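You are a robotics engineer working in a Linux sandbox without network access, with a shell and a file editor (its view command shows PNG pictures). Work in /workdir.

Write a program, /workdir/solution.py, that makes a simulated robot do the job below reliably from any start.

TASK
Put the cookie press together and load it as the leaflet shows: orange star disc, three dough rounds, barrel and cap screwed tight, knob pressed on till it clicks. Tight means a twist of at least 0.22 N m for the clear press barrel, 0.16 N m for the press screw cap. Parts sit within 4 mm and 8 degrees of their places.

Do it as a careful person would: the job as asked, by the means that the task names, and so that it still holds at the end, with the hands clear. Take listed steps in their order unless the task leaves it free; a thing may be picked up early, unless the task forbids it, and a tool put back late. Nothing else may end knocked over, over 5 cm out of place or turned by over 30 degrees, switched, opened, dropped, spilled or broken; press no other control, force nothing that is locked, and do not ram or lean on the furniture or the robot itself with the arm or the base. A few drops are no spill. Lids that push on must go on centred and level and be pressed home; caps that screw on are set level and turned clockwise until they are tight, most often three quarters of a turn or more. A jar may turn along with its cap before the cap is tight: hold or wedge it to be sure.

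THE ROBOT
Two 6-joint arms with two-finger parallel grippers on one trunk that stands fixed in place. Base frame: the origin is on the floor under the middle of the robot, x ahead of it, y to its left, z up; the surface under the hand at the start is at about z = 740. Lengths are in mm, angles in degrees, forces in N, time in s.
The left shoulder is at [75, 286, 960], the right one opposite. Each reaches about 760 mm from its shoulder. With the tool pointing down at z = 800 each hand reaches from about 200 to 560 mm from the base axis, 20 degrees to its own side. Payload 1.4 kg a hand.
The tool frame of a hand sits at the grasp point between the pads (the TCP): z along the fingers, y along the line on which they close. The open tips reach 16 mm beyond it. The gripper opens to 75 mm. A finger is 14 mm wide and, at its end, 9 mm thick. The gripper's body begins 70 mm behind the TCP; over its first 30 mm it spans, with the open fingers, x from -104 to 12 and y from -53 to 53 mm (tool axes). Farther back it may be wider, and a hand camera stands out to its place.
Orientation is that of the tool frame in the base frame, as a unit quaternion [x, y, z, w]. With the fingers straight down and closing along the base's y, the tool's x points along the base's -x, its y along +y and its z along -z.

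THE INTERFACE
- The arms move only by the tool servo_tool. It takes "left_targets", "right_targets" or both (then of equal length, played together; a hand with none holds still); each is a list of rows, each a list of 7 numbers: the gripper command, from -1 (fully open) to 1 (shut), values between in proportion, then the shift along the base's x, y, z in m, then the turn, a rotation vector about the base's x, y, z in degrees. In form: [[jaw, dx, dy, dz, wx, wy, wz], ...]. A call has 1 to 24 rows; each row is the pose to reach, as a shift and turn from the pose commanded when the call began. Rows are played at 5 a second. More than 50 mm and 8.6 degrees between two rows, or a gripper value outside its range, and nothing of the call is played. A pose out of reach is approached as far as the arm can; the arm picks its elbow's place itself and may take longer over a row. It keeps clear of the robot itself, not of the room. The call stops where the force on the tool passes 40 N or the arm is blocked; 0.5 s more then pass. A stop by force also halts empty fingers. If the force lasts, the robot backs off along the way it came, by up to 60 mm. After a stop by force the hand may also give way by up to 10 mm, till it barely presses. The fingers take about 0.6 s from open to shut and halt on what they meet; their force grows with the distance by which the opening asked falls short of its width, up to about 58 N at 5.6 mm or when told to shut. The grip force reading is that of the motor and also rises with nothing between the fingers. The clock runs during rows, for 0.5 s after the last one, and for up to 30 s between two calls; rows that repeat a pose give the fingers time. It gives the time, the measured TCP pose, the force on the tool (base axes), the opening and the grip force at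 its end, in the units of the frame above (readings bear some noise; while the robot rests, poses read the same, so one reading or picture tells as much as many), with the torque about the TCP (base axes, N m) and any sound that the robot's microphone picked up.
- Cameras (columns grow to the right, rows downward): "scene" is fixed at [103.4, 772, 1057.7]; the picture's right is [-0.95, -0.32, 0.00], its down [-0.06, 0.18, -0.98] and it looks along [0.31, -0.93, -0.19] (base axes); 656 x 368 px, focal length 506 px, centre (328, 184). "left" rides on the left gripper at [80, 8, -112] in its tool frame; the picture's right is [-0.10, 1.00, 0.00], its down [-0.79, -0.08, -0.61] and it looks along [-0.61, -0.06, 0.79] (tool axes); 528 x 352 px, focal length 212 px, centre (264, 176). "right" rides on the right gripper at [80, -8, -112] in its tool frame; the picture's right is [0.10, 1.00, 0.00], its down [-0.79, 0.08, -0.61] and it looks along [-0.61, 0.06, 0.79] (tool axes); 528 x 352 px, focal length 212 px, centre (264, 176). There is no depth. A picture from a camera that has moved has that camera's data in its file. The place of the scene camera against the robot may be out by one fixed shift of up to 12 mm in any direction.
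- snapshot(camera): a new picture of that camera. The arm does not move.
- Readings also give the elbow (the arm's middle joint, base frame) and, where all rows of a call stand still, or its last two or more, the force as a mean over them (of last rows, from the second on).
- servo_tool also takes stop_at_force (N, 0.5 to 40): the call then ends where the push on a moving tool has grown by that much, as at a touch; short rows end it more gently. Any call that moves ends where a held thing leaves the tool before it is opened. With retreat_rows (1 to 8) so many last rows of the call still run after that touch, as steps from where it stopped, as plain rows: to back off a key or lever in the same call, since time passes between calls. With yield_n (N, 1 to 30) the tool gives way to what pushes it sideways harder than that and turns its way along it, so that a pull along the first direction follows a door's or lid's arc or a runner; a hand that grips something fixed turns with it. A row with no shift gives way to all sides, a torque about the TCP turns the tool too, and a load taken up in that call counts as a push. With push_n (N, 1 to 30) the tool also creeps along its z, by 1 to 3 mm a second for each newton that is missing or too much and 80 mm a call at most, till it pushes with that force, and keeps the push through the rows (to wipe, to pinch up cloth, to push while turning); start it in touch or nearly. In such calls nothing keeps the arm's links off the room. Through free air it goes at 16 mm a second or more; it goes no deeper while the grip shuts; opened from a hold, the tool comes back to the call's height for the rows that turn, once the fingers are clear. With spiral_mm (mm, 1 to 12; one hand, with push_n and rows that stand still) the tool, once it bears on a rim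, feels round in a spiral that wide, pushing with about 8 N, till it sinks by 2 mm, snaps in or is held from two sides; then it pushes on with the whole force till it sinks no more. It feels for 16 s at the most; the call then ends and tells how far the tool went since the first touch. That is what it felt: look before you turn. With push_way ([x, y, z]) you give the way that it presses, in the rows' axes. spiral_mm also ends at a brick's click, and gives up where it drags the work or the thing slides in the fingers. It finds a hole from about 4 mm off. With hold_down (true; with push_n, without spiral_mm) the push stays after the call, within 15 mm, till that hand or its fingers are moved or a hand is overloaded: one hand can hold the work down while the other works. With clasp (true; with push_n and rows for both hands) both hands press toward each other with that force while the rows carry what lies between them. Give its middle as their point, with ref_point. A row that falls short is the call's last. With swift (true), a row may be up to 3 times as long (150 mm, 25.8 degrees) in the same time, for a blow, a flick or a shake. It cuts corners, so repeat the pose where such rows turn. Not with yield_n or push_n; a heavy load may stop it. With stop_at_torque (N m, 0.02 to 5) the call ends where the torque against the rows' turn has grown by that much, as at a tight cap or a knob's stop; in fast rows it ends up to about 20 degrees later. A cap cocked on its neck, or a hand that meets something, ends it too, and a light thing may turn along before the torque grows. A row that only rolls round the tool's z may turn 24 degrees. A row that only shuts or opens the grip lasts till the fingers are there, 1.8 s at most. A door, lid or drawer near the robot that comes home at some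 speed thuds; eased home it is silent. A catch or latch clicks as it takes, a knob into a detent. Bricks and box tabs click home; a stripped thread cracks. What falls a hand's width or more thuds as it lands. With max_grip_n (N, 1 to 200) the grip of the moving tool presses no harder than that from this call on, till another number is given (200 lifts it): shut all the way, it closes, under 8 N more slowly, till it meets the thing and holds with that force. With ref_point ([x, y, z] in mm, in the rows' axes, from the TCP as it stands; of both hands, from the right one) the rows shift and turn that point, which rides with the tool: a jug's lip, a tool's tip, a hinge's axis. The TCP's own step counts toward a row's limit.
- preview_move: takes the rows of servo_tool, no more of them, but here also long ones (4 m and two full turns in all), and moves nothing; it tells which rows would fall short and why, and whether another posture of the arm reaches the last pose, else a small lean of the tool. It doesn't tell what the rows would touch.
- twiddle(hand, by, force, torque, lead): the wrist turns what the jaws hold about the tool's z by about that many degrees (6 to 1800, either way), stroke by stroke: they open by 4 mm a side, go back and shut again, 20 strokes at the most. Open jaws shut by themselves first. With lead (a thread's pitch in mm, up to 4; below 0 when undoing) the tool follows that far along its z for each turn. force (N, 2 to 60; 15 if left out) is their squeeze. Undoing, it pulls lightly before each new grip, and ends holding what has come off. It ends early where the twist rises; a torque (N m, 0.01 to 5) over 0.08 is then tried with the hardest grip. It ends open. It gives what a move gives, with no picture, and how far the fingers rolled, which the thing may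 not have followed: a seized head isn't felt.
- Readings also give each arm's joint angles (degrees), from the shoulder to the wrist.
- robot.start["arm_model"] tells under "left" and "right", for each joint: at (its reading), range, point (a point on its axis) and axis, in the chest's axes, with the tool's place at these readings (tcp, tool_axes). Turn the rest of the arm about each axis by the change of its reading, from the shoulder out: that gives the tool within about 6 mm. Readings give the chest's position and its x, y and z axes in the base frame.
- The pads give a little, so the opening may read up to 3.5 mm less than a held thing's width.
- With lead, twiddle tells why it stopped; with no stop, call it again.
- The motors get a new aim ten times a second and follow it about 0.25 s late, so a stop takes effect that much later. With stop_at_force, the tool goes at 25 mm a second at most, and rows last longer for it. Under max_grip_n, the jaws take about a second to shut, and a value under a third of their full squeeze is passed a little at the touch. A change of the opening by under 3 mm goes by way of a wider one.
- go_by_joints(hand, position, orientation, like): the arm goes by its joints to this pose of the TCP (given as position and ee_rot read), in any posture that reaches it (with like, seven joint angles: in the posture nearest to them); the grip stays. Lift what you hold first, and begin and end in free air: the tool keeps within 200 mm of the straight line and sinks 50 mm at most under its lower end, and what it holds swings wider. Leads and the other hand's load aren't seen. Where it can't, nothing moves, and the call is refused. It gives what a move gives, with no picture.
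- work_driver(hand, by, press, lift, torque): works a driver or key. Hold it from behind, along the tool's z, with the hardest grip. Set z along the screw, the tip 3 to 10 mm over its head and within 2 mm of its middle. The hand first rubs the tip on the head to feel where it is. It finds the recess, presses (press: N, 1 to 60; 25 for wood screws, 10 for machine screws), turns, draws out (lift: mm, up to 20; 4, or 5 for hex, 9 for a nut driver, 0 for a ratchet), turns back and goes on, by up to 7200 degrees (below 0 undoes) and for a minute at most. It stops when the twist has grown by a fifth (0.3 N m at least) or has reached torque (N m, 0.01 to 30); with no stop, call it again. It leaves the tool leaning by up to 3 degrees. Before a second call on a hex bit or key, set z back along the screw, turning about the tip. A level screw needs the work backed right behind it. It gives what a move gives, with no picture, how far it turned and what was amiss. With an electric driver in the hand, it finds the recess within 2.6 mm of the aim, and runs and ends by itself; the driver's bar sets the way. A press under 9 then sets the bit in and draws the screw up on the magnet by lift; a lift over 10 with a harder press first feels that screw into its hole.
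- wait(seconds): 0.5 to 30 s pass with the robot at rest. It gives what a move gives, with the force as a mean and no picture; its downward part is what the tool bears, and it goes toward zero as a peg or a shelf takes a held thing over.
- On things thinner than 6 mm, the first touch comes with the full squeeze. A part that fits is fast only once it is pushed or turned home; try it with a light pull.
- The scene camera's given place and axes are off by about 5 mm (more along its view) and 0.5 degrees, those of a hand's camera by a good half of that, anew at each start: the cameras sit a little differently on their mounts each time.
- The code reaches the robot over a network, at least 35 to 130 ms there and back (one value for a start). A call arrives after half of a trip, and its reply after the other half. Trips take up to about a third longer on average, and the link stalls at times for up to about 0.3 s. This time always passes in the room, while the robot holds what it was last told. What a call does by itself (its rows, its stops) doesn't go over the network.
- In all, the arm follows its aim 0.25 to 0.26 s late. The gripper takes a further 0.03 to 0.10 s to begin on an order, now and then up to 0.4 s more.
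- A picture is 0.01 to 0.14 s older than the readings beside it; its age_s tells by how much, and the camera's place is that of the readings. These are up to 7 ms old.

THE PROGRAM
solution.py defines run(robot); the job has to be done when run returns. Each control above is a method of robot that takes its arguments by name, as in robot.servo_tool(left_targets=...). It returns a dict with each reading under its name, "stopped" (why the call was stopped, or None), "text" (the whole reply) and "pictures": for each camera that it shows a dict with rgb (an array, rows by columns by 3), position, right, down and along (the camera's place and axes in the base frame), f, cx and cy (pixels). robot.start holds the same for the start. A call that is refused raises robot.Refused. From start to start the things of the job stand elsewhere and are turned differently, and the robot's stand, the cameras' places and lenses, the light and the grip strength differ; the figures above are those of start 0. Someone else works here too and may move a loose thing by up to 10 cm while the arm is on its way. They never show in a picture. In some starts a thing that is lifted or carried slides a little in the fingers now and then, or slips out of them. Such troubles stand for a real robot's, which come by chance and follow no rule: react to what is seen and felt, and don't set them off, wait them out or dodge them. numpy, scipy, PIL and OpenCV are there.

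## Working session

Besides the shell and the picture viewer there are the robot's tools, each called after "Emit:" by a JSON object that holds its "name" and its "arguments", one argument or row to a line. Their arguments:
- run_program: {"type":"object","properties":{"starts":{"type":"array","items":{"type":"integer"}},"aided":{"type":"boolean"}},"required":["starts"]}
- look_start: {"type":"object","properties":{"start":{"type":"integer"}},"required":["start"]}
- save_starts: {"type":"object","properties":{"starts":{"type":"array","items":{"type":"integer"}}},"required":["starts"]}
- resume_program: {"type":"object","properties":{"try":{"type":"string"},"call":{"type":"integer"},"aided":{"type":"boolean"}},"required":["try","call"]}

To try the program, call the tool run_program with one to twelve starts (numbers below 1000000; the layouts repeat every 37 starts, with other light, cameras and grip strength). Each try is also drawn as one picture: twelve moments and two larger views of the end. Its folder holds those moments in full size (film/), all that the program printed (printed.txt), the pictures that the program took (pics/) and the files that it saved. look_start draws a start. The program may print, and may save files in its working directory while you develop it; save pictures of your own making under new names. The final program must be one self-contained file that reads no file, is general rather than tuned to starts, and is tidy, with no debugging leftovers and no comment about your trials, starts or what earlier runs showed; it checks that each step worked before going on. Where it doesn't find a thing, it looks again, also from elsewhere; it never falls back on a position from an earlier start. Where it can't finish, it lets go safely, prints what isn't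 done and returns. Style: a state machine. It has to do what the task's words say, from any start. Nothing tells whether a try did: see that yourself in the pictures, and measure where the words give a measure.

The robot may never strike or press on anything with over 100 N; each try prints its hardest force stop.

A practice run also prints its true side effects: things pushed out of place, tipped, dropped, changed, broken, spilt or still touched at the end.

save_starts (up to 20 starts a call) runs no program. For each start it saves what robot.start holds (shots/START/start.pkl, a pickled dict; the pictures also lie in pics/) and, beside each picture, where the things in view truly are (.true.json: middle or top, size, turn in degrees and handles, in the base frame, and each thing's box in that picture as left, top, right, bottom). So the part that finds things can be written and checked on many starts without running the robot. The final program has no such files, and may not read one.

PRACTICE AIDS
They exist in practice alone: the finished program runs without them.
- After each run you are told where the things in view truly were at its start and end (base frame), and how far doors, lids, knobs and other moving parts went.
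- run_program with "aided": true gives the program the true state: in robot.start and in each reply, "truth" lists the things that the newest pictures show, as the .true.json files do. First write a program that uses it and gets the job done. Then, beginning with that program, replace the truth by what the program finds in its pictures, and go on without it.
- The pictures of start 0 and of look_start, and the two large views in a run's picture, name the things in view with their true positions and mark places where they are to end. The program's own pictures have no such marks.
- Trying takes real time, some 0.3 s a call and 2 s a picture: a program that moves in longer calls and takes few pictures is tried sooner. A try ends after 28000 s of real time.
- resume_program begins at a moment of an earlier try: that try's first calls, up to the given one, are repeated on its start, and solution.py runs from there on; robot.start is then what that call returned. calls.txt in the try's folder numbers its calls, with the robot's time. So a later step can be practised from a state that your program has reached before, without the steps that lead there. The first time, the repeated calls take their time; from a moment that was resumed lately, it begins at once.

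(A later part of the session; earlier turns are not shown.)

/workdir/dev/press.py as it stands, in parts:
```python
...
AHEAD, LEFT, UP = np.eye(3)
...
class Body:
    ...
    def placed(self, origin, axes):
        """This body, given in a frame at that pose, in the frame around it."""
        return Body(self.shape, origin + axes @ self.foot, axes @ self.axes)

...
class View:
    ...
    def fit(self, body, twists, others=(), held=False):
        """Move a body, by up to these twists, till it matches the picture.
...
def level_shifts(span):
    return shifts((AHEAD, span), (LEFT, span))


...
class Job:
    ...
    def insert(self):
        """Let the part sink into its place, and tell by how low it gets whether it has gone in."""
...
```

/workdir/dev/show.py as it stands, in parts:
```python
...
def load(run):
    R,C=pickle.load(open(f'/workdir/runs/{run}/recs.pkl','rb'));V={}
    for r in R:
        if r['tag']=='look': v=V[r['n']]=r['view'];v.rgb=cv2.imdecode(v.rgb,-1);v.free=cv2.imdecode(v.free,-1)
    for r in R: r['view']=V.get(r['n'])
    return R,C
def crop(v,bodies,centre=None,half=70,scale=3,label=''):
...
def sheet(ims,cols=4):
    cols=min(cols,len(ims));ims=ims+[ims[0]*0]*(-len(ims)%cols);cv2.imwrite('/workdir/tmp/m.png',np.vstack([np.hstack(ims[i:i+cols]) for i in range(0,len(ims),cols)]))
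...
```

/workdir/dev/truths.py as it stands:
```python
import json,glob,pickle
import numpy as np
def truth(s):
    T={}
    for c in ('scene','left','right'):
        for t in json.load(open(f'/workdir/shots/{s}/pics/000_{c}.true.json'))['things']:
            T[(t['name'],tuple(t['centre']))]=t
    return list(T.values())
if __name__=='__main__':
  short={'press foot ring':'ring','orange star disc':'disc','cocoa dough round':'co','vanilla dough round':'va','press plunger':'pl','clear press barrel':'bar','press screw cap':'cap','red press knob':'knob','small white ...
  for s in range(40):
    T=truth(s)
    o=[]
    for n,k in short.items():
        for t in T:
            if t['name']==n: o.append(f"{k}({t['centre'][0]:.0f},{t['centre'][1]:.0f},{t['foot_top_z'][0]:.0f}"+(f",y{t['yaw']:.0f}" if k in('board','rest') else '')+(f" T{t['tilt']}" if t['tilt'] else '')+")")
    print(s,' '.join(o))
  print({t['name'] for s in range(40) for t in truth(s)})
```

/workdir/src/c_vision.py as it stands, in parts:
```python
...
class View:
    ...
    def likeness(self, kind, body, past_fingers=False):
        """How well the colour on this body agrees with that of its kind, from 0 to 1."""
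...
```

```bash
cd /workdir; cat src/g_*.py
```

```text
# ---------------------------------------------------------------- the job

class Step(NamedTuple):
    """A part's place in the press.

    Heights are those of its foot over the table: where it ends up, where it meets the press when
    it is off centre, and how low it gets in the hand. twist is what it is screwed to, in N m.
    """
    kind: Kind
    seat: float
    mouth: float
    release: float
    twist: float = 0.0


STEPS = (Step(DISC, 8, 24, 24), Step(BARREL, 13, 24, 17.5, 0.22), Step(COCOA, 13, 108, 98),
         Step(VANILLA, 37, 108, 98), Step(COCOA, 61, 108, 98), Step(PLUNGER, 85, 108, 85),
         Step(CAP, 96, 175, 101, 0.16), Step(KNOB, 165, 175, 165))
PITCHES = range(0, 56, 5)

# Poses of the left hand (x, y, z, yaw, pitch); the right one's are mirrored.
PARK = (230, 390, 1000, 25, 0)
LOOKOUTS = ((330, 300, 990, 0, 0), (400, 260, 980, -5, 30), (470, 130, 930, -100, 15),
            (350, 70, 980, -35, 25), (270, 90, 960, -60, -5), (400, 10, 920, 30, 5), (300, 150, 910, 10, 12))


def mirrored(hand, x, y, z, yaw, pitch):
    return np.array([x, y * hand.side, z], float), attitude(yaw * hand.side, pitch)


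class Job:
    """The state machine. Each state is a method that returns the next one."""

    TRIES = 8

    def __init__(self, robot):
        self.link = Link(robot)
        self.hands = Hand(self.link, "left", 1), Hand(self.link, "right", -1)
        self.world = World([hand.arm for hand in self.hands])
        self.planner = Planner(self.world)
        self.hand = self.main = self.hands[1]
        self.press = self.before = self.part = self.carrying = None
        self.stage, self.swing = self.survey, 0.0
        self.done = self.troubles = self.misses = self.rounds = 0

    @property
    def step(self):
        return STEPS[self.done]

    def run(self, state=None):
        state = state or self.survey
        while state:
            try:
                state = state()
            except Trouble as trouble:
                print(f"{state.__name__}: {trouble}")
                self.troubles += 1
                state = self.recover if self.troubles < self.TRIES else self.give_up

    # ------------------------------------------------------------ getting about and looking

    def other(self, hand):
        return self.hands[hand is self.hands[0]]

    def travel(self, hand, tcp, axes):
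        goal = hand.reaches(tcp, axes, -1)
        if goal is None:
            raise Trouble(f"the {hand.name} arm can't reach far enough")
        hand.follow(self.planner.way(hand, goal))

    def park(self, hand):
        self.travel(hand, *mirrored(hand, *PARK))

    def use(self, hand):
        """Go on with this hand, with the other one out of the way."""
        if hand is not self.hand:
            self.park(self.hand)
            self.hand = hand
        return hand

    def scout(self, hand):
        """Pictures from the lookouts that are clear; each round has other ones."""
        self.use(hand).open()
        shift = 30 * turn(100 * self.rounds * UP)[:, 0] * (self.rounds > 0)
        for lookout in LOOKOUTS:
            tcp, axes = mirrored(hand, *lookout)
            if self.planner.strain(hand, [(tcp + shift, axes)], 75, self.planner.obstacles(), 25) == 0:
                self.travel(hand, tcp + shift, axes)
                yield hand.look()

    def seek(self, thing):
        """Look all over the table for a thing that has left its place."""
        views = []
        self.rounds += 1
        for hand in (self.hand, self.other(self.hand)):
            for view in self.scout(hand):
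                views.append(view)
                if len(views) > 1 and self.world.trace(thing, views[-3:]):
                    return
        raise Trouble(f"the {thing.kind.name} is nowhere to be seen")

    def steepest(self, thing, handling):
        """The best grip on a thing by either hand, if nothing is to be carried."""
        return cheapest([self.planner.grip(hand, thing, handling, dict.fromkeys(PITCHES, 4 * (hand is not self.hand)))
                         for hand in self.hands])[1]

    def visit(self, thing):
        """A picture of a thing from close above."""
        grip = self.steepest(thing, Handling(thing.body.shape.height + 20, 0, 75, 0))
        if grip:
            self.use(grip.hand).open()
            self.travel(grip.hand, *grip.pose(thing.body, 25))
        return self.hand.look()

    def confirm(self, view, thing):
        """Whether a thing is still at its place; if not, find out where it went."""
        if view.load is None:
            self.world.learn(view)
        before = thing.body
        if self.world.measure(view, thing):
            return apart(before.foot, thing.body.foot) < 5
        if not self.world.trace(thing, [view], 140):
            if view.load is not None:
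                raise Trouble(f"the {thing.kind.name} has left its place")
            self.seek(thing)
        self.planner.ground(thing)
        return False

    # ------------------------------------------------------------ handling

    def spot(self, thing, hand):
        far = apart(hand.arm.base, self.press.body.foot) > Planner.RELAY
        return self.planner.spot(thing, hand, self.main if far else hand)

    def best_grip(self, thing, handling, place=None, heights=(0, 35)):
        """The best grip of either hand that can also hold a thing upright over this place, or a free one."""
        found = [(math.inf, None)]
        for hand in self.hands:
            goal = self.spot(thing, hand) if place is None else place
            if goal is not None:
                surcharges = {pitch: 4 * (hand is not self.hand) + self.planner.delivery(
                    hand, handling.load(thing.kind.shape, pitch), goal, heights, self.press)[0] for pitch in PITCHES}
                found.append(self.planner.grip(hand, thing, handling, surcharges))
        return cheapest(found)[1]

    def press_grip(self):
        """The grip with which the next part can be put into the press."""
        heights = self.step.release, self.step.mouth + 32
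        return self.best_grip(self.part, HANDLING[self.step.kind], self.press.body.foot, heights)

    def screwing_grip(self):
        """A grip from straight above on the press's top part, with the wrist wound back."""
        handling = HANDLING[self.step.kind].raised(self.step.seat + 2)
        return Grip(self.main, self.main.facing(self.press.body.foot, WIND), handling)

    def take(self, thing, choose):
        """Grip a thing in the way that choose gives, following it if it is moved meanwhile."""
        for _ in range(6):
            grip = choose()
            if grip is None:
                raise Trouble(f"there is no way to take the {thing.kind.name}")
            hand = self.use(grip.hand)
            hand.open(grip.handling.opening)
            self.travel(hand, *grip.pose(thing.body, Planner.HOVER))
            if self.confirm(hand.look(), thing):
                break
        else:
            raise Trouble(f"the {thing.kind.name} doesn't stay put")
        self.world.unpin(thing)
        pose = grip.pose(thing.body)
        hand.glide(*grip.pose(thing.body, 28), 12)
        for force in (12, 17, 22):
            if hand.glide(*pose, 5, stop_at_force=force) or np.linalg.norm(hand.pose[0] - pose[0]) < 4:
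                break
        else:
            raise Trouble(f"the fingers met something on their way to the {thing.kind.name}")
        hand.settle(*pose, within=1.5)
        hand.grip(grip.handling.force)
        if not -4.5 < hand.width - grip.handling.width < 1.5 + thing.doubt:
            raise Trouble(f"the fingers missed the {thing.kind.name}")
        return grip

    def lift(self, thing, grip):
        """See how a thing that was just gripped sits in the fingers, and raise it."""
        hand = grip.hand
        held = thing.body.within(*hand.pose)
        axes = attitude(0, pitch_of(held)).T
        point = (held.foot + grip.handling.height * held.axes[:, 2]) * [1, 0, 1]
        hand.load = Body(held.shape, point - grip.handling.height * axes[:, 2], axes)
        across = grip.axes[:, 1]
        twists = shifts((across, 2), (np.cross(across, UP), 7))
        hand.load = hand.look().fit(hand.carried, twists, held=True)[0].within(*hand.pose)
        self.world.things.remove(thing)
        self.carrying = thing
        hand.glide(hand.pose[0] + 12 * UP, grip.axes, 6)
        hand.glide(*grip.pose(thing.body, Planner.HOVER))

    def let_go(self, hand, push=5):
        """Ease off this push, open and go back."""
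        hand.nudge(push * UP)
        hand.open(hand.width + 26)
        self.carrying = None
        hand.withdraw(Planner.HOVER)

    def set_down(self, place=None):
        """Stand the load on the table, at this place or at a free one close by."""
        hand, thing = self.hand, self.carrying
        thing.body = hand.carried
        place = self.spot(thing, hand) if place is None else place
        swing = None if place is None else self.planner.delivery(hand, hand.load, place, (0, 35))[1]
        if swing is None:
            raise Trouble(f"the {thing.kind.name} can't be set down")
        self.travel(hand, *upright(hand, hand.load, place + 35 * UP, swing))
        hand.inspect_load()
        hand.glide(*upright(hand, hand.load, place + 12 * UP, swing), 8)
        hand.sink(12)
        self.stand(thing, hand.carried.foot)
        self.let_go(hand)
        self.confirm(hand.look(), thing)

    def stand(self, thing, point):
        """Enter a thing as standing on the table under a point."""
        thing.body = Body(thing.kind.shape, [point[0], point[1], TABLE])
        self.world.things.append(thing)
        self.planner.ground(thing)

    def over_press(self, height):
        return upright(self.hand, self.hand.load, self.press.body.foot + height * UP, self.swing)

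    def restack(self, height=None):
        """Have the press's shape show the step's part at this height, or not at all."""
        self.world.unpin(self.press)
        self.press.kind = self.before if height is None else self.before.topped(self.step.kind, height)
        self.press.body = Body(self.press.kind.shape, self.press.body.foot)

    # ------------------------------------------------------------ states

    def survey(self):
        """Look over the table with both hands and find all the parts."""
        for hand in self.hands:
            views = list(self.scout(hand))
            hand.calibrate(views)
            self.world.views += views
        self.rounds += 1
        self.world.take_stock()
        missing = [kind.name for kind in self.world.missing() if kind not in (BLUE, YELLOW)]
        if missing:
            raise Trouble(f"not found: {', '.join(missing)}")
        self.planner.map_table()
        self.press = next(thing for thing in self.world.things if thing.kind is RING)
        self.stage = self.place_ring
        return self.stage

    def place_ring(self):
        """Have the ring stand where both hands can work at it."""
        ring = self.press
        place, self.main = self.planner.site(ring, self.hands)
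        if apart(place, ring.body.foot) > 2 * CELL:
            self.lift(ring, self.take(ring, lambda: self.best_grip(ring, HANDLING[RING], place)))
            self.set_down(place)
        self.stage = self.fetch
        return self.stage

    def fetch(self):
        """Pick up the next part."""
        parts = [thing for thing in self.world.things if thing.kind is self.step.kind]
        self.part = min(parts, key=lambda thing: apart(thing.body.foot, self.press.body.foot))
        self.before, self.misses = self.press.kind, 0
        if self.part.doubt > 1 or self.press_grip() is None:
            return self.relocate
        self.lift(self.part, self.take(self.part, self.press_grip))
        return self.line_up

    def relocate(self):
        """Move a part that stands unevenly or far out to a place where it can be gripped well."""
        part, handling = self.part, HANDLING[self.step.kind]
        self.lift(part, self.take(
            part, lambda: self.best_grip(part, handling) or self.best_grip(part, handling.stretched())))
        self.set_down()
        return self.fetch

    def line_up(self):
        """Hold the part just over the press, centred on it by the camera."""
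        hand, step, press = self.hand, self.step, self.press
        for gap in (32, 24, 16):
            heights = step.release, step.mouth + gap
            _, self.swing = self.planner.delivery(hand, hand.load, press.body.foot, heights, press)
            if self.swing is not None:
                break
        else:
            raise Trouble(f"the {step.kind.name} can't be brought to the press")
        self.travel(hand, *self.over_press(step.mouth + gap))
        if not self.confirm(hand.inspect_load(), press):
            self.misses += 1
            if self.misses > 4:
                raise Trouble("the press doesn't stay put")
            return self.line_up
        hand.glide(*self.over_press(step.mouth + 6), 5)
        hand.settle(*self.over_press(step.mouth + 6))
        return self.insert

    def insert(self):
        """Let the part sink into its place, and tell by how low it gets whether it has gone in."""
        hand, step = self.hand, self.step
        self.world.unpin(self.press)
        self.link.heard = ""
        hand.sink(step.mouth + 6 - step.release)
        height = hand.carried.foot[2] - TABLE
        if self.press_home(hand) if step.kind is KNOB else height < step.release + 4:
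            self.stage = self.inspect
            self.let_go(hand, 9 if step.kind is KNOB else 5)
            return self.stage
        if abs(height - step.mouth) < 6:
            hand.deepen(height - step.mouth)
        hand.glide(*self.over_press(step.mouth + 14), 6)
        self.misses += 1
        if self.misses > 2:
            raise Trouble(f"the {step.kind.name} doesn't go in")
        return self.line_up

    def press_home(self, hand):
        """Press the knob harder, once it is over the stem; True if it has clicked."""
        for force in (14, 24):
            if "snap" not in self.link.heard and hand.carried.foot[2] - TABLE < self.step.mouth - 1:
                hand.sink(5, force)
        return "snap" in self.link.heard

    def inspect(self):
        """See that the part is at its place, and look for it on the table if it isn't."""
        step, press = self.step, self.press
        height = step.release if step.twist else step.seat
        self.restack(height)
        view = self.visit(press)
        self.world.learn(view)
        self.world.measure(view, press)
        body = Body(step.kind.shape, press.body.foot + height * UP)
        if step.kind in (DISC, COCOA, VANILLA):
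            there = view.filling(body, press.body.foot + step.mouth * UP) is step.kind
        else:
            twists = np.vstack([level_shifts(2), shifts((UP, 3))])
            there = view.fit(body, twists, [Body(self.before.shape, press.body.foot)])[1] > 0.3
        if there:
            self.stage = self.run_down if step.twist else self.tamp if step.kind is DISC else self.advance
            return self.stage
        self.restack()
        if self.confirm(view, press):
            self.part.body = Body(step.kind.shape, press.body.foot)
            self.seek(self.part)
            self.stand(self.part, self.part.body.foot)
            self.stage = self.fetch
        self.restack(height if self.stage == self.inspect else None)
        raise Trouble(f"the {step.kind.name} isn't at its place")

    def tamp(self):
        """Feel with the fingertips that the disc lies flat, and rub it home if it doesn't."""
        hand, top = self.use(self.main), self.step.seat + DISC.shape.height
        axes = hand.facing(self.press.body.foot)
        hand.open(4)
        self.travel(hand, self.press.body.foot + (top + TIP + 40) * UP, axes)
        hand.glide(self.press.body.foot + (top + TIP + 14) * UP, axes, 8)
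        hand.sink(14)
        flat = hand.pose[0][2] - TIP - TABLE < top + 4
        if not flat:
            rub = [(5 * turn(angle * UP)[:, 0], np.zeros(3)) for angle in range(0, 720, 36)]
            hand.servo(rub, push_n=3, push_way=list(-UP))
        hand.withdraw(Planner.HOVER)
        if not flat:
            raise Trouble("the disc didn't lie flat")
        self.stage = self.advance
        return self.stage

    def run_down(self):
        """Screw the part most of the way down while the press stands on the table."""
        for _ in range(2):
            hand = self.take(self.press, self.screwing_grip).hand
            for _ in range(2):
                hand.nudge(spin=-WIND * UP, rows=13, push_n=8, push_way=list(-UP))
            self.let_go(hand, 9)
        self.restack(self.step.seat + 1)
        self.stage = self.tighten
        return self.stage

    def tighten(self):
        """Lift the press, hold its ring with the other hand and turn the part till it is tight."""
        hand, holder = self.main, self.other(self.main)
        self.lift(self.press, self.take(self.press, self.screwing_grip))
        site = self.press.body.foot
        place, pitch = self.planner.meeting(hand, holder)
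        self.travel(hand, *upright(hand, hand.load, place, WIND))
        hand.inspect_load()
        self.hold_ring(holder, hand.carried, pitch)
        tight = self.twist(hand)
        self.free_ring(holder)
        if tight:
            self.restack(self.step.seat)
            self.stage = self.advance
        self.set_down(site)
        if not tight:
            raise Trouble(f"the {self.step.kind.name} isn't tight yet")
        return self.stage

    def hold_ring(self, holder, press, pitch):
        ring = press.foot + 12 * UP
        axes = holder.facing(ring, 0, pitch)
        holder.open()
        self.world.things.append(Thing(self.press.kind, press))
        try:
            self.travel(holder, ring - 90 * axes[:, 2], axes)
        finally:
            self.world.things.pop()
        holder.glide(ring - 50 * axes[:, 2], axes)
        holder.glide(ring - 4 * axes[:, 2], axes, 8, stop_at_force=12)
        holder.settle(ring - 4 * axes[:, 2], axes, within=1.5)
        holder.grip(200)
        if not -4.5 < holder.width - HANDLING[RING].width < 1.5:
            raise Trouble("the fingers missed the ring")

    def free_ring(self, holder):
        holder.open()
        tcp, axes = holder.pose
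        holder.glide(tcp - 86 * axes[:, 2], axes)
        self.park(holder)

    def twist(self, hand):
        """Turn clockwise as far as the wrist goes; True once the torque is well past the step's."""
        def left():
            return WIND + hand.side * hand.q[5]

        friction = 0.0
        while left() > 5:
            angle = min(66.0, left())
            if not hand.nudge(spin=-angle * UP, rows=int(angle / 3), stop_at_torque=0.15):
                break
            friction = np.clip(hand.reading("torque")[2], 0.05, 0.2)
        while left() > -4:
            hand.nudge(spin=-2.5 * UP, rest=1)
            if hand.reading("torque")[2] > self.step.twist + 0.25 + max(friction, 0.05):
                return True
        return False

    def advance(self):
        self.done, self.troubles = self.done + 1, 0
        self.stage = self.fetch if self.done < len(STEPS) else self.finish
        return self.stage

    def finish(self):
        """See that the press still stands, and take the hands away."""
        self.confirm(self.visit(self.press), self.press)
        self.park(self.hand)

    def recover(self):
        """Free the hands, stand on the table what they hold, find what they lost and try again."""
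        hand, holder = self.hand, self.other(self.hand)
        if apart(holder.pose[0], hand.pose[0]) < 150:
            self.free_ring(holder)
        if hand.load is not None:
            self.set_down()
        else:
            hand.open(hand.width + 26)
            hand.withdraw(Planner.HOVER)
        if self.carrying:
            thing, self.carrying = self.carrying, None
            if thing is not self.press and apart(hand.lost.foot, self.press.body.foot) < 15:
                self.stage = self.inspect
                return self.stage
            self.stand(thing, hand.lost.foot)
            self.confirm(self.visit(thing), thing)
        if self.press:
            self.confirm(self.visit(self.press), self.press)
        return self.stage

    def give_up(self):
        """Let go of everything safely, and tell what isn't done."""
        with contextlib.suppress(Trouble):
            self.recover()
        with contextlib.suppress(Trouble):
            if self.hand.load is not None:
                self.hand.sink(self.hand.carried.foot[2] - TABLE)
                self.let_go(self.hand)
            self.park(self.hand)
        print("not done:", ", ".join(step.kind.name for step in STEPS[self.done:]) or "the last look at the press")


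def run(robot):
    Job(robot).run()
```

```bash
cd /workdir; cat dev/harness.py; cat dev/sum.sh dev/brief.sh dev/show.py
```

```text
import sys,time,pickle,copy,functools,traceback; sys.path.insert(0,'/workdir/dev')
import press as P
from press import *
np.set_printoptions(precision=1,suppress=True,linewidth=200)
NAMES={'orange disc':'orange','blue disc':'blue cl','yellow disc':'yellow fl','cocoa round':'cocoa','vanilla round':'vanilla','knob':'press knob','cap':'screw cap','ring':'foot ring','plunger':'plunger','barrel':'barrel','press':'foot ring'}
class S: n=0;t=0;truth=[];job=None;state='';recs=[];f=None;calls=[];seen=[]
def log(*a): print(f'{S.n} t{S.t:.0f}',*a,file=S.f,flush=True)
def true_of(name,near):
    T=[t for t in S.truth if NAMES[name] in t['name']]
    return min(T,key=lambda t:np.linalg.norm(np.array(t['centre'])-near)) if T else None
def show(t): return 'none' if t is None else f"{[int(x) for x in t['centre']]} y{t.get('yaw',0):.0f} T{t.get('tilt')} z{t['foot_top_z'][0]:.0f}"
class Rec:
    def __init__(s,r): s.r=r;s.start=r.start;s.Refused=r.Refused
    def __getattr__(s,n):
        def g(**k):
            o=getattr(s.r,n)(**k);S.n+=1;S.t=o.get('t',S.t)
            if o.get('truth'): S.truth=o['truth']
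            S.calls.append((S.n,S.state,n,k,{a:b for a,b in o.items() if a not in('pictures','text')}))
            if n=='servo_tool':
                S.job.link.now=o
                h='left' if 'left_targets' in k else 'right';opt={a:b for a,b in k.items() if 'targets' not in a and a!='push_way'}
                ex={a:b for a,b in o.items() if a in('heard',) or 'since' in a}
                if o['stopped'] or ex or set(opt)-{'stop_at_force'} or S.state in('insert','tighten'):
                    H=S.job.hands[h=='right'];p,R=H.pose
                    log('   .',h[0],opt,'foot' if H.load else 'tcp',H.carried.foot if H.load else p,'yaw%.0f'%bearing([R[1,1],-R[0,1]]),'F',H.reading('wrist_force'),'Tz',o[h+'_torque'][2],'w',H.width,(o['stopped'] or '')[:90],ex or '')
            return o
        return g
def slim(v):
    v=copy.copy(v);v.name=v.hand.name;v.hand=None;v.sightings=[];return v
def hook(cls,name):
    def deco(f):
        old=getattr(cls,name);new=lambda *a,**k:f(old,*a,**k);new.__name__=new.__qualname__=name;setattr(cls,name,new)
    return deco
def part_name():
    J=S.job;return (J.carrying or J.press).kind.name
@hook(World,'measure')
def _(old,W,view,thing,*a):
    prior=thing.body;r=old(W,view,thing,*a);t=true_of(thing.kind.name,thing.body.middle)
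    q=W.match(view,thing.kind,thing.body,1,W.others(thing))[1]
    S.recs.append(dict(tag='measure',n=S.n,state=S.state,done=S.job.done,kind=thing.kind,prior=prior,body=thing.body,others=W.others(thing),truth=S.truth,ok=r))
    s=''
    if view.load is not None and t:
        b=view.load.placed(view.tcp,view.tool);u=true_of(part_name(),b.middle)
        if u:
            e=(b.middle-thing.body.foot)-(np.array(u['centre'])-[*t['centre'][:2],740]);a=view.tool[:,1]
            s=f"ERR {part_name()[:3]} {view.hand.name[0]} out {e@np.cross(a,UP):.1f} side {e@a:.1f} z {e[2]:.1f} pitch {pitch_of(view.load):.0f} T{u['tilt']}"
    log('  measure',thing.kind.name,r,'q%.2f'%q,thing.body.foot,'moved',thing.body.foot-prior.foot,'true',show(t),s)
    return r
@hook(Hand,'inspect_load')
def _(old,H,*a):
    prior=H.load;v=old(H,*a);b=H.load
    S.recs.append(dict(tag='load',n=S.n,state=S.state,done=S.job.done,prior=prior,body=b,truth=S.truth))
    if b is not prior: log('  LOAD',b.foot,'d',b.middle-prior.middle,'pitch %.1f d%.1f'%(pitch_of(b),pitch_of(b)-pitch_of(prior)),'w',H.width,'true',show(true_of(part_name(),H.carried.middle)))
    return v
@hook(Hand,'look')
def _(old,H):
    v=old(H);S.seen.append((dict(tag='look',n=S.n,state=S.state,done=S.job.done,truth=S.truth,press=S.job.press and (S.job.press.kind,S.job.press.body)),v,v.load))
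    return v
@hook(Hand,'settle')
def _(old,H,tcp,axes,**k):
    n=S.n;e=H.pose[0]-tcp;r=old(H,tcp,axes,**k);log('  settle',e,'->',H.pose[0]-tcp,S.n-n,'calls');return r
@hook(Hand,'sink')
def _(old,H,*a,**k):
    r=old(H,*a,**k)
    if H.load: log('  SUNK',part_name(),'to %.1f'%(H.carried.foot[2]-740),'want',S.job.step.release if S.state=='insert' else 0)
    return r
@hook(World,'trace')
def _(old,W,thing,*a):
    r=old(W,thing,*a);log('  TRACE',thing.kind.name,r,thing.body.foot,'true',show(true_of(thing.kind.name,thing.body.middle)));return r
@hook(View,'filling')
def _(old,v,*a):
    r=old(v,*a);log('  filling',r and r.name);return r
STATES=[n for n in vars(Job)][list(vars(Job)).index('survey'):]
def dump(J):
    rb,J.link.robot=J.link.robot,None;rg=[(v.rgb,v.free) for v in J.world.views]
    for v in J.world.views: v.rgb=v.free=None
    pickle.dump(J,open(f'job_{S.n}.pkl','wb'));J.link.robot=rb
    for v,(a,b) in zip(J.world.views,rg): v.rgb,v.free=a,b
for name in STATES:
    if callable(getattr(Job,name)) and getattr(Job,name).__code__.co_argcount==1:
        def f(old,J,name=name):
            S.state=name
            if name!='advance': log(name.upper(),J.step.kind.name if J.done<len(STEPS) else '')
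            if name in('fetch','tighten','run_down','recover','place_ring','finish'): dump(J)
            if name=='fetch' and J.done>=S.until: return None
            try: return old(J)
            except Trouble as e: log('TROUBLE',e);raise
        hook(Job,name)(f)
def go(robot,until=99,resume=None,state=None,n=0):
    S.f=open('log.txt','w');S.until=until;rb=Rec(robot);S.n=n
    try:
        if resume:
            J=pickle.load(open(resume,'rb'));J.link.robot=rb;J.link.now=robot.start;S.job=J;J.run(getattr(J,state))
        else: J=S.job=Job(rb);J.run()
        log('END',J.done);print('done',J.done,'t',S.t,'cpu %.0f'%time.process_time())
    except Exception: traceback.print_exc(file=S.f);S.f.flush();print(traceback.format_exc()[-600:])
    finally:
        for r,v,_ in S.seen:
            w=slim(v);w.rgb=cv2.imencode('.png',w.rgb)[1];w.free=cv2.imencode('.png',w.free)[1];S.recs.append(dict(r,view=w))
        pickle.dump((S.recs,S.calls),open('recs.pkl','wb'))
# sh dev/sum.sh runs... : one short digest for each try
for r in "$@"; do for d in /workdir/runs/${r}*; do echo "== $(basename $d): $(tail -1 $d/log.txt)"
grep -o "ERR.*" $d/log.txt | awk '{k=($4=="out")?0:1; printf "%s/%s(%s,%s,%s) ", substr($2,1,3),$(3+k),$(5+k),$(7+k),$(9+k)} END {print ""}'
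grep "SUNK" $d/log.txt | awk '{printf "%s %.1f  ", substr($4,1,3), $(NF-2)-$NF} END {print ""}'
grep "TROUBLE\|TRACE\|LOAD\|RELOC\|Error\|left the tool\|crack" $d/log.txt | sed -e 's/  */ /g' | cut -c1-140 | head -${N:-14}
done; done
# sh dev/brief.sh run from to : compact log lines between call numbers
awk -v a=$2 -v b=$3 '$1>=a && $1<=b' /workdir/runs/$1/log.txt | grep -v settle | sed -e 's/  */ /g' -e "s/'stop_at_force'/sf/;s/'stop_at_torque'/st/;s/'max_grip_n'/g/;s/'push_n'/p/;s/ {}//;s/measure //;s/stopped in row/stop/" | cut -c1-${4:-175}
"""python3 dev/show.py run n1 n2 ... : crops of the recorded views with fitted contours"""
import sys,pickle; sys.path.insert(0,'/workdir/dev')
from press import *
def load(run):
    R,C=pickle.load(open(f'/workdir/runs/{run}/recs.pkl','rb'));V={}
    for r in R:
        if r['tag']=='look': v=V[r['n']]=r['view'];v.rgb=cv2.imdecode(v.rgb,-1);v.free=cv2.imdecode(v.free,-1)
    for r in R: r['view']=V.get(r['n'])
    return R,C
def crop(v,bodies,centre=None,half=70,scale=3,label=''):
    c=v.project(bodies[0].middle if centre is None else centre)
    M=np.float32([[scale,0,-(c[0]-half-.5)*scale-.5],[0,scale,-(c[1]-half-.5)*scale-.5]])
    im=cv2.warpAffine(v.rgb[...,::-1],M,(int(2*half*scale),)*2,flags=cv2.INTER_CUBIC)
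    for b,col in zip(bodies,[(0,255,0),(255,0,255),(0,255,255)]):
        for p in (v.project(b.contour(v.eye)[0])-c+half)*scale: 
            x,y=int(p[0]),int(p[1])
            if 0<=x<im.shape[1]-1 and 0<=y<im.shape[0]-1: im[y:y+2,x:x+1]=col
    cv2.putText(im,label,(3,14),0,.5,(0,0,255),1);return im
def sheet(ims,cols=4):
    cols=min(cols,len(ims));ims=ims+[ims[0]*0]*(-len(ims)%cols);cv2.imwrite('/workdir/tmp/m.png',np.vstack([np.hstack(ims[i:i+cols]) for i in range(0,len(ims),cols)]))
if __name__=='__main__':
    ims=[];full=False
    for a in sys.argv[1:]:
        if a=='full': full=True;continue
        if 'start' in a: R=load(a)[0];run=a;continue
        rs=[r for r in R if r['n']==int(a)];v=rs[0]['view']
        bs=[r['body'] if r['tag']=='measure' else r['body'].placed(v.tcp,v.tool) for r in rs if 'body' in r][::-1]
        if full: ims.append(v.rgb[...,::-1].copy());cv2.putText(ims[-1],f"{run[-7:]} {a}",(3,14),0,.5,(0,0,255),1)
        else: ims.append(crop(v,bs,None if bs else v.tcp+v.tool[:,2]*30,label=f"{run[-7:]} {a} {rs[0]['state']}",half=65,scale=2.5))
    sheet(ims,2 if full else 4)
```

```bash
cd /workdir; sh dev/brief.sh 027_start7 45 100 200; echo ....; sh dev/brief.sh 027_start7 335 350 200; echo ....; sh dev/brief.sh 027_start3 498 515 200
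```

```text
48 t91 ring True q0.43 [379.4 214.7 740. ] moved [0.3 0.2 0. ] true [367, 220, 752] y-34 T0 z740 
48 t91 FETCH orange disc
53 t105 orange disc True q0.64 [338.9 69.7 758.1] moved [-0.2 -0.7 0. ] true [328, 76, 760] y-58 T0 z758 
56 t111 . l {g: 25} tcp [339.4 69.7 772.6] yaw36 F [0. 0.1 1.5] Tz -0.03 w 46.1 
59 t114 LINE_UP orange disc
61 t117 ring False q0.33 [378.9 214.9 740. ] moved [0. 0. 0.] true [367, 220, 752] y-34 T0 z740 ERR ora l out -0.3 side 1.2 z 0.2 pitch 0 T1
61 t117 TRACE ring False [378.9 214.9 740. ] true [367, 220, 752] y-34 T0 z740
61 t117 TROUBLE the ring has left its place
61 t117 RECOVER orange disc
65 t122 . l {p: 5.0} foot [480.7 196.6 741.6] yaw-14 F [-3.8 1.4 1.4] Tz -0.02 w 46.1 
66 t124 . l {p: 5.0} foot [480.7 197.5 740.3] yaw-14 F [-1.5 -0.9 3.6] Tz -0.01 w 46.1 
66 t124 SUNK orange disc to 0.3 want 0
70 t127 orange disc True q0.69 [480.8 197.7 740. ] moved [0.1 0.5 0. ] true [469, 202, 742] y-107 T0 z740 
73 t132 ring True q0.46 [378.7 215. 740. ] moved [-0.1 -0.3 0. ] true [367, 220, 752] y-34 T0 z740 
73 t132 FETCH orange disc
76 t136 orange disc True q0.69 [480.4 197. 740. ] moved [0.2 0.5 0. ] true [469, 202, 742] y-107 T0 z740 
79 t141 . l {g: 25} tcp [479.9 198.2 754.5] yaw-14 F [-1. 0.4 2. ] Tz -0.03 w 46.6 
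82 t144 LINE_UP orange disc
84 t147 ring True q0.38 [378.5 215. 740. ] moved [-0.1 -0.3 0. ] true [367, 220, 752] y-34 T0 z740 ERR ora l out -0.7 side -1.3 z 1.6 pitch -0 T1
89 t155 INSERT orange disc
90 t156 . l {p: 5.0} foot [379.6 214.4 765.1] yaw-15 F [-2.6 1.8 1.5] Tz -0.02 w 46.6 
91 t157 . l {p: 5.0} foot [379.7 214.4 764.9] yaw-15 F [-3.3 0.8 5. ] Tz -0.05 w 46.6 
91 t157 SUNK orange disc to 24.9 want 24
92 t158 . l foot [379.6 214.5 765.4] yaw-15 F [-0.5 1.3 0.5] Tz -0.02 w 46.6 
93 t159 . l tcp [379.4 215.4 779.5] yaw-15 F [0.5 0.2 0.6] Tz -0.05 w 72.4 
94 t161 . l tcp [377.1 215.8 824.2] yaw-15 F [-0.1 0.1 -0.5] Tz -0.03 w 72.4 
94 t161 INSPECT orange disc
97 t163 press True q0.51 [377.6 212.3 740. ] moved [-0.1 0.1 0. ] true [366, 217, 752] y-34 T0 z740 
97 t163 filling orange disc
97 t163 TAMP orange disc
....
338 t565 cap True q0.44 [ 498.1 -248. 739.9] moved [-0.3 0.3 0. ] true [488, -241, 748] y-7 T0 z740 
341 t571 . r {g: 40} tcp [ 493. -249. 760.3] yaw6 F [-0.7 0.3 1.1] Tz -0.02 w 55.6 
344 t573 LINE_UP cap
346 t578 press False q0.28 [390.5 186.9 740. ] moved [0. 0. 0.] true [377, 192, 752] y-41 T0 z740 ERR cap r out -2.3 side 1.0 z 1.3 pitch 40 T0
346 t578 TRACE press False [390.5 186.9 740. ] true [377, 192, 752] y-41 T0 z740
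346 t578 TROUBLE the press has left its place
346 t578 RECOVER cap
350 t586 . r {p: 5.0} foot [417.3 4.6 740.3] yaw40 F [-0.3 -0.6 0.8] Tz -0.01 w 55.6 
....
500 t844 knob True q0.43 [684.8 55.4 740.1] moved [ 0. -0.3 0. ] true [693, 60, 754] y53 T0 z740 
505 t852 . l {g: 200} tcp [679.5 59.7 769.3] yaw-36 F [-2.1 0.6 0.8] Tz 0.0 w 34.2 
508 t855 LINE_UP knob
510 t859 LOAD [15. -1.3 29.1] d [ 2.8 0.2 -1.7] pitch 56.1 d6.2 w 34.2 true [337, 17, 964] y41 T0 z950
510 t859 press False q0.00 [331.9 4.9 740. ] moved [0. 0. 0.] true [341, 6, 752] y84 T0 z740 ERR kno l out 9.6 side -0.8 z -0.9 pitch 56 T0
510 t859 TRACE press False [331.9 4.9 740. ] true [341, 6, 752] y84 T0 z740
510 t859 TROUBLE the press has left its place
510 t859 RECOVER knob
512 t864 LOAD [15.7 0.1 28. ] d [ 0.9 1.3 -1.3] pitch 55.4 d-0.7 w 34.2 true [350, 220, 792] y119 T6 z777
514 t868 . l {p: 5.0} foot [353.6 222.2 740.6] yaw30 F [ 0.2 -0.5 0.8] Tz -0.02 w 34.2 
515 t869 . l {p: 5.0} foot [358.4 220.9 740.2] yaw30 F [-1.1 0.7 3.9] Tz -0.05 w 34.2 
515 t869 SUNK knob to 0.2 want 0
```

```bash
cd /workdir; python3 dev/show.py full 027_start7 61 346 027_start3 510 ; python3 - <<'E'
import cv2
im=cv2.imread('/workdir/tmp/m.png');print(im.shape)
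E
```

```text
(704, 1056, 3)
```

View /workdir/tmp/m.png

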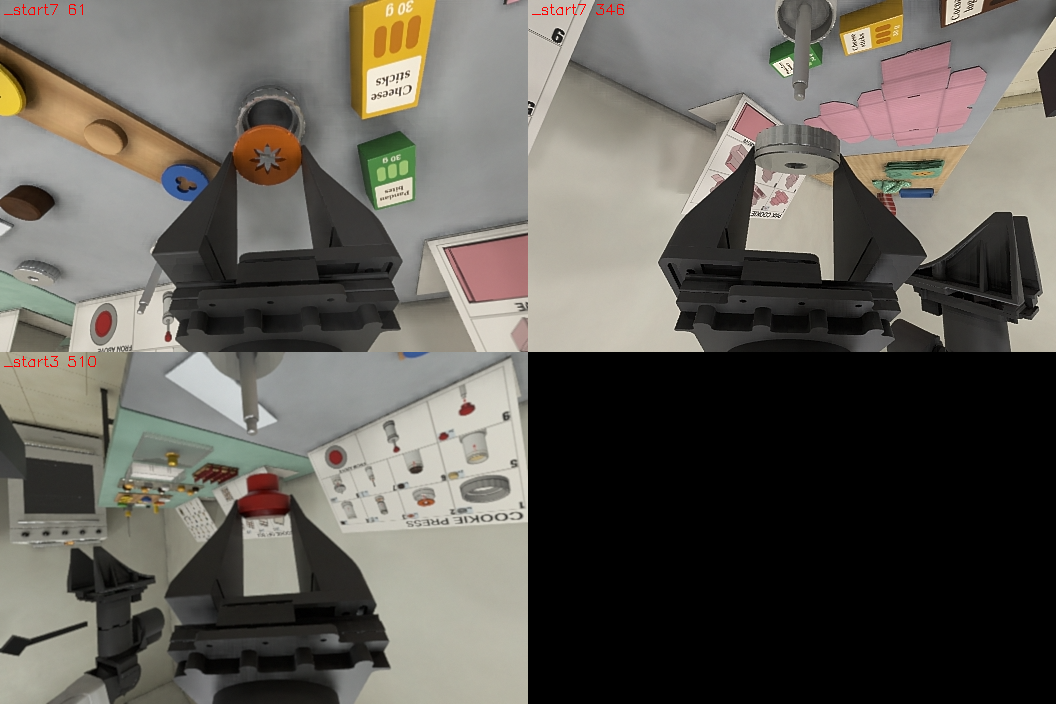

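```bash
cd /workdir; for d in runs/022* runs/027*; do echo "$(basename $d): $(grep -o 'ERR.*' $d/log.txt | awk '{k=($4=="out")?0:1; printf "%s/%s p%s(%s,%s,%s) ", substr($2,1,3),$(3+k),$(11+k),$(5+k),$(7+k),$(9+k)}')"; done; grep -n "RUN_DOWN" runs/027_start3/log.txt; cat dev/tplan2.py
```

```text
022_start0: ora/r p-0(-0.3,-0.4,0.5) bar/r p-0(-0.1,0.2,-0.3) coc/r p-0(0.6,-0.4,0.2) van/l p-4(1.8,-0.3,-3.2) coc/r p-0(0.6,-0.2,0.6) plu/r p20(1.3,0.3,1.0) cap/r p5(1.5,-0.5,0.3) kno/l p10(-0.5,1.5,0.2) 
022_start1: ora/r p-0(-0.6,0.9,0.6) bar/r p-0(1.1,-0.3,-0.2) coc/r p0(-0.2,-0.3,1.1) van/r p-2(1.9,-0.2,-2.6) coc/r p-0(-2.6,-0.4,3.1) coc/r p-0(1.3,0.4,1.5) coc/r p-0(0.7,0.3,1.2) plu/l p15(-0.9,-0.0,1.7) cap/r p0(0.3,-1.0,0.7) kno/l p15(-0.9,-0.0,1.8) 
022_start2: 
022_start7: ora/l p-0(0.5,-0.7,0.6) bar/l p10(8.8,5.7,8.0) bar/l p10(0.8,1.3,-0.3) bar/l p10(0.6,1.3,-0.2) coc/l p-1(1.0,0.2,-0.7) van/l p10(2.2,-0.8,-1.9) coc/r p32(1.6,0.0,-0.4) plu/l p19(2.2,0.3,5.1) cap/r p36(-0.2,0.1,-0.3) kno/l p0(0.9,1.2,-0.3) 
027_start2: ora/l p10(-1.6,0.1,0.6) 
027_start3: ora/l p5(-0.8,-0.8,0.2) bar/r p25(1.0,0.6,-1.4) coc/r p-0(0.7,-0.2,-0.8) van/r p45(-4.1,-1.0,0.6) van/r p45(-3.8,-1.1,0.5) van/r p45(-3.8,-0.9,1.0) van/r p-0(-0.9,-0.9,-0.3) coc/r p0(-0.9,-0.3,-0.3) plu/r p-0(0.1,-1.0,0.3) cap/r p25(-0.1,-0.8,-0.3) kno/l p56(9.6,-0.8,-0.9) kno/l p5(-0.6,0.8,0.9) 
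027_start7: ora/l p0(-0.3,1.2,0.2) ora/l p-0(-0.7,-1.3,1.6) bar/l p15(-0.8,-0.0,1.3) coc/l p1(-0.6,-0.1,0.6) van/l p-1(-1.2,0.7,1.6) coc/r p36(-2.4,0.3,2.3) plu/l p20(-0.1,0.6,1.7) cap/r p40(-2.3,1.0,1.3) cap/l p-0(0.3,-0.3,1.1) kno/l p1(0.3,-0.1,0.6) 
40:91 t166 RUN_DOWN barrel
285:430 t705 RUN_DOWN cap
from tplan import *
for s in map(int,sys.argv[1:]):
    t0=time.time();J=fake(s);P=J.planner;o=[]
    try: place,J.main=P.site(J.press,J.hands)
    except Trouble as e: print(s,e);continue
    mv=apart(place,J.press.body.foot);o.append(f"{J.main.name[0]}{apart(place,J.main.arm.base):.0f}/{apart(place,J.other(J.main).arm.base):.0f}")
    def tell(t,g,pre=''):
        if g is None: o.append(pre+t.kind.name.upper()+'!!');return
        J.hand=g.hand;p=np.degrees(np.arccos(-g.axes[2,2]));c=P.strain(g.hand,[g.pose(t.body,b) for b in(0,25,50)],g.handling.opening,P.obstacles(t),16);e=min(g.hand.reaches(*g.pose(t.body,b))[2] for b in(0,50))
        if p>35 or c>12 or e<42 or pre: o.append(f"{pre}{t.kind.name[:3]}:{g.hand.name[0]}{p:.0f}"+(f"(c{c:.0f})" if c>12 else '')+(f"e{e:.0f}" if e<42 else ''))
    if mv>5: tell(J.press,J.best_grip(J.press,HANDLING[RING],place))
    J.press.body=Body(RING.shape,place)
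    for k,st in enumerate(STEPS):
        J.done=k;J.part=t=min([t for t in J.world.things if t.kind is st.kind],key=lambda t:apart(t.body.foot,place));J.before=J.press.kind
        for _ in range(3):
            g=J.press_grip()
            if g: break
            H=HANDLING[t.kind];g=J.best_grip(t,H) or J.best_grip(t,H.stretched());tell(t,g,'>')
            if not g: break
            t.body=Body(t.body.shape,J.spot(t,g.hand))
        tell(t,g)
        if g:
            L=g.handling.load(t.kind.shape,np.degrees(np.arccos(-g.axes[2,2])));c,sw=P.delivery(g.hand,L,place,(st.release,st.mouth+32),J.press)
            if c>15: o.append(f'{t.kind.name[:3]}-d{c:.0f}')
        J.world.things.remove(t);J.restack(st.seat)
        if st.twist:
            h=J.main;g=J.screwing_grip();h.load=g.handling.load(J.press.kind.shape,0)
            c=P.strain(h,[upright(h,h.load,place+z*UP,sw) for sw,z in((110,0),(110,50),(0,0),(-110,0),(-110,50))],75,P.obstacles(J.press),16)
            if c>10: o.append(f'screw{c:.0f}')
            J.world.things.remove(J.press);setpose(J,h,h.reaches(*g.pose(J.press.body)))
            try: m,p=P.meeting(h,J.other(h))
            except Trouble: o.append('MEET!!')
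            J.world.things.append(J.press);h.load=None
    print(s,*o,flush=True)
```

```bash
cd /workdir; sh dev/brief.sh 027_start3 91 135 150; cat dev/tplan.py | head -30; python3 - <<'E'
import sys; sys.path.insert(0,'dev')
from show import *
np.set_printoptions(precision=1,suppress=True,linewidth=200)
R,C=load('027_start3')
for n,st,name,k,o in C:
    if 96<=n<=112 and name=='servo_tool':
        h='left' if 'left_targets' in k else 'right'
        t=[t for t in o.get('truth',[]) if 'foot ring' in t['name']]
        print(n,h,np.array(k[h+'_targets'][-1])*[1,1e3,1e3,1e3,1,1,1],len(k[h+'_targets']),np.array(o[h+'_position']),np.array(o[h+'_wrist_force']),t and t[0]['centre'])
E
```

```text
91 t166 press True q0.42 [358.5 -31.8 740. ] moved [-0.2 0.1 0. ] true [367, -30, 752] y-159 T0 z740 
91 t166 RUN_DOWN barrel
94 t171 press True q0.42 [359.4 -31.1 740. ] moved [0.6 0.6 0. ] true [367, -30, 752] y-159 T0 z740 
97 t177 . r {g: 200} tcp [358.2 -32.5 843. ] yaw152 F [0.1 0.5 0.7] Tz -0.02 w 47.3 
98 t180 . r {p: 8} tcp [357.7 -31.3 841.9] yaw43 F [0.2 0.2 8.4] Tz 0.07 w 47.3 
99 t183 . r {p: 8} tcp [354.8 -22.4 841.4] yaw-67 F [ 0.7 1.2 11. ] Tz 0.06 w 47.3 
106 t196 press False q0.18 [359.4 -31.1 740. ] moved [0. 0. 0.] true [355, -19, 752] y139 T0 z740 
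106 t196 TRACE press False [359.4 -31.1 740. ] true [355, -19, 752] y139 T0 z740
112 t206 TRACE press True [347.9 -22.2 740. ] true [355, -19, 752] y139 T0 z740
116 t212 press True q0.41 [347. -20.4 740. ] moved [-0.2 0.3 0. ] true [355, -19, 752] y139 T0 z740 
122 t222 . r {g: 200} tcp [346.8 -20.7 843.4] yaw154 F [-1. 1.1 0.5] Tz -0.01 w 47.1 
123 t225 . r {p: 8} tcp [345.9 -17.7 841.6] yaw45 F [-4. -3.6 7.5] Tz 0.02 w 47.2 
124 t228 . r {p: 8} tcp [343.5 -8.6 841.1] yaw-65 F [-1.8 -1.2 11.7] Tz 0.04 w 47.2 
127 t233 TIGHTEN barrel
128 t233 . r tcp [344.3 -17.5 871. ] yaw-65 F [ 0.3 -0.4 0.3] Tz -0.01 w 73.1 
129 t238 . r tcp [320.9 -63.6 917.9] yaw76 F [ 0.9 1.8 -0.5] Tz -0.02 w 73.1 
130 t242 . r tcp [346.8 -20.3 895.2] yaw154 F [-1.5 -1.6 -1.1] Tz -0.04 w 73.1 
131 t242 press False q0.16 [347. -20.4 740. ] moved [0. 0. 0.] true [344, -6, 752] y78 T0 z740 
131 t242 TRACE press True [336.7 -7.5 740. ] true [344, -6, 752] y78 T0 z740
132 t243 . r tcp [336.6 -5.9 892.6] yaw157 F [-1. -1.2 -0.2] Tz 0.01 w 73.1 
133 t243 press True q0.47 [336.7 -7.8 740. ] moved [0.1 0. 0. ] true [344, -6, 752] y78 T0 z740 
134 t245 . r tcp [336.5 -7.8 873.2] yaw157 F [ 0.1 -0.1 1.2] Tz 0.04 w 73.1 
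135 t247 . r {sf: 12} tcp [337.6 -8.2 843.9] yaw156 F [0.3 0.3 0.2] Tz 0.01 w 73.1 
"""offline: plan all layouts from the truth"""
import sys,time; sys.path.insert(0,'/workdir/dev')
from press import *
from truths import truth
import pickle
N={'orange star disc':DISC,'blue clover disc':BLUE,'yellow flower disc':YELLOW,'cocoa dough round':COCOA,'vanilla dough round':VANILLA,'red press knob':KNOB,'press screw cap':CAP,'press foot ring':RING,'press plunger':PLUNGER,'clear press barrel':BARREL}
class Rb: Refused=Exception
def setpose(J,h,q):
    p,R,_=h.arm.chain(q);J.link.now[h.name+'_position']=p;J.link.now[h.name+'_ee_rot']=Rotation.from_matrix(R).as_quat()
def fake(s):
    rb=Rb();rb.start=pickle.load(open(f'/workdir/shots/{s}/start.pkl','rb'));J=Job(rb);T=truth(s);P=J.planner;g=P.grid
    for t in sorted(T,key=lambda t:'orange' not in t['name']):
        if t['name'] in N: J.world.things.append(Thing(N[t['name']],Body(N[t['name']].shape,[*t['centre'][:2],max(740,t['foot_top_z'][0])])))
    F=np.array([t.body.foot for t in J.world.things]);edge=max(F[:,0].max()+50-430,min(F[:,0].min()-25,380))
    bare=((g.x[:,None]>edge)&(g.x[:,None]<edge+430)&(g.y>F[:,1].min()-30)).astype(np.uint8)
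    for t in T:
        if 'size' in t and t['name'] not in N:
            a=np.radians(t['yaw']);dx=g.x[:,None]-t['centre'][0];dy=g.y-t['centre'][1]
            bare[(abs(dx*np.cos(a)+dy*np.sin(a))<t['size'][0]/2)&(abs(-dx*np.sin(a)+dy*np.cos(a))<t['size'][1]/2)]=0
    D=[t.body.foot for t in J.world.things if t.kind in(DISC,BLUE,YELLOW)];al=max((a-b for a in D for b in D),key=np.linalg.norm);al=al/np.linalg.norm(al) if al.any() else AHEAD
    P.rest=[(*(D[0]+k*al)[:2],32,750) for k in range(-90,91,15)]
    for r in P.rest: bare[g.distance_from(r)<30]=0
    P.bare=bare;P.leaflet=edge+430;J.press=next(t for t in J.world.things if t.kind is RING)
    return J
if __name__=='__main__':
  for s in map(int,sys.argv[1:]):
    t0=time.time();J=fake(s);P=J.planner;o=[]
    try: place,J.main=P.site(J.press,J.hands)
    except Trouble as e: print(s,e);continue
    mv=apart(place,J.press.body.foot);o.append(f"{J.main.name[0]}({place[0]:.0f},{place[1]:.0f}) mv{mv:.0f} r{apart(place,J.main.arm.base):.0f}/{apart(place,J.other(J.main).arm.base):.0f}")
96 right [ -0.9   0.3  -1.9 -32.2  -0.5   0.5  -0.2] 8 [362.9 -20.  846.6] [-0.8 -0.2  1.1] [367.0, -30.0, 752.0]
97 right [1. 0. 0. 0. 0. 0. 0.] 2 [362.8 -20.6 846.2] [0.1 0.5 0.7] [367.0, -29.0, 752.0]
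98 right [   1.    0.    0.    0.   -0.   -0. -110.] 13 [362.9 -20.3 843.6] [0.2 0.2 8.4] [369.0, -34.0, 754.0]
99 right [   1.    0.    0.    0.   -0.   -0. -110.] 13 [361.2 -12.4 845.3] [ 0.7  1.2 11. ] [356.0, -19.0, 754.0]
100 right [1. 0. 0. 9. 0. 0. 0.] 1 [360.4 -11.8 846. ] [-2.8 -0.9  3.4] [356.0, -19.0, 754.0]
101 right [-1.  0.  0.  0.  0.  0.  0.] 1 [359.3 -10.9 847.3] [-0.8  0.2  0.6] [355.0, -19.0, 752.0]
102 right [-1.   1.6 -0.5 50.2  0.  -0.  -0. ] 7 [360.9 -21.1 876.1] [-1.5 -0.7 -1.3] [355.0, -19.0, 752.0]
103 right [-0.9  0.   0.   0.   0.   0.   0. ] 1 [361.2 -21.4 876. ] [-0.1  0.7 -1.1] [355.0, -19.0, 752.0]
104 right [ -0.9 -27.8 -41.4  42.    5.1  -5.6 141.3] 22 [336.8 -63.5 918. ] [-1.8 -2.6 -1.6] [355.0, -19.0, 752.0]
105 right [ -0.9  26.9  43.3 -21.6   0.9  -5.4  77.5] 13 [363.4 -21.8 901.5] [-0.3  0.3 -0.3] [355.0, -19.0, 752.0]
107 right [-1.  0.  0.  0.  0.  0.  0.] 1 [363.4 -21.8 901.5] [-0.3 -0.3  0.9] [355.0, -19.0, 752.0]
108 right [  -1.   -52.3 -286.3   88.     3.6    4.9 -151.8] 22 [ 312.2 -304.6  986.6] [-2.3 -0.3 -1.3] [355.0, -19.0, 752.0]
109 right [-1.  -1.1 -3.5  2.9 -0.2 -0.  -0.4] 1 [ 309.9 -308.3  988.9] [1.8 0.5 0.4] [355.0, -19.0, 752.0]
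111 right [ -1.   71.8  41.7  -3.3   1.4 -30.3   4.6] 6 [ 380.  -268.5  987.6] [ 3.2 -0.5  1.5] [355.0, -19.0, 752.0]
```

```bash
cd /workdir; python3 - <<'E'
import sys; sys.path.insert(0,'dev')
from show import *
np.set_printoptions(precision=2,suppress=True,linewidth=200)
ims=[]
for run,n in (('027_start7',61),('027_start7',84),('027_start3',510),('027_start7',346)):
    R,C=load(run)
    for r in R:
        if r['n']==n and r['tag']=='measure':
            v=r['view'];b,s=v.fit(r['prior'],level_shifts(7),r['others']);b1,s1=v.fit(r['prior'],level_shifts(1),r['others'])
            print(run,n,b.foot-r['prior'].foot,s,v.likeness(r['kind'],b),s1,v.likeness(r['kind'],b1))
            ims.append(crop(v,[b],half=55,scale=3) if n<100 else crop(v,[b],b.foot+150*UP,half=55,scale=3))
        if r['n']==n and r['tag']=='load' and n>100:
            v=r['view'];ims.append(crop(v,[r['prior'].placed(v.tcp,v.tool)],half=55/1.5,scale=4.5)[:330,:330]);ims.append(crop(v,[r['body'].placed(v.tcp,v.tool)],half=55/1.5,scale=4.5)[:330,:330])
ims=[cv2.resize(i,(330,330)) for i in ims]
sheet(ims,4)
E
```

```text
027_start7 61 [0.65 1.78 0.  ] 0.43481156201621357 0.33325455004521076 0.3447077721724851 0.9629421766237518
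027_start7 84 [-0.11 -0.27  0.  ] 0.451178249822994 0.846754631301063 0.45141318496012595 0.846754631301063
027_start3 510 [0. 0. 0.] 0.0 1.0 0.0 1.0
027_start7 346 [-1.13 -1.14  0.  ] 0.0 1.0 0.2784436755123153 1.0
```

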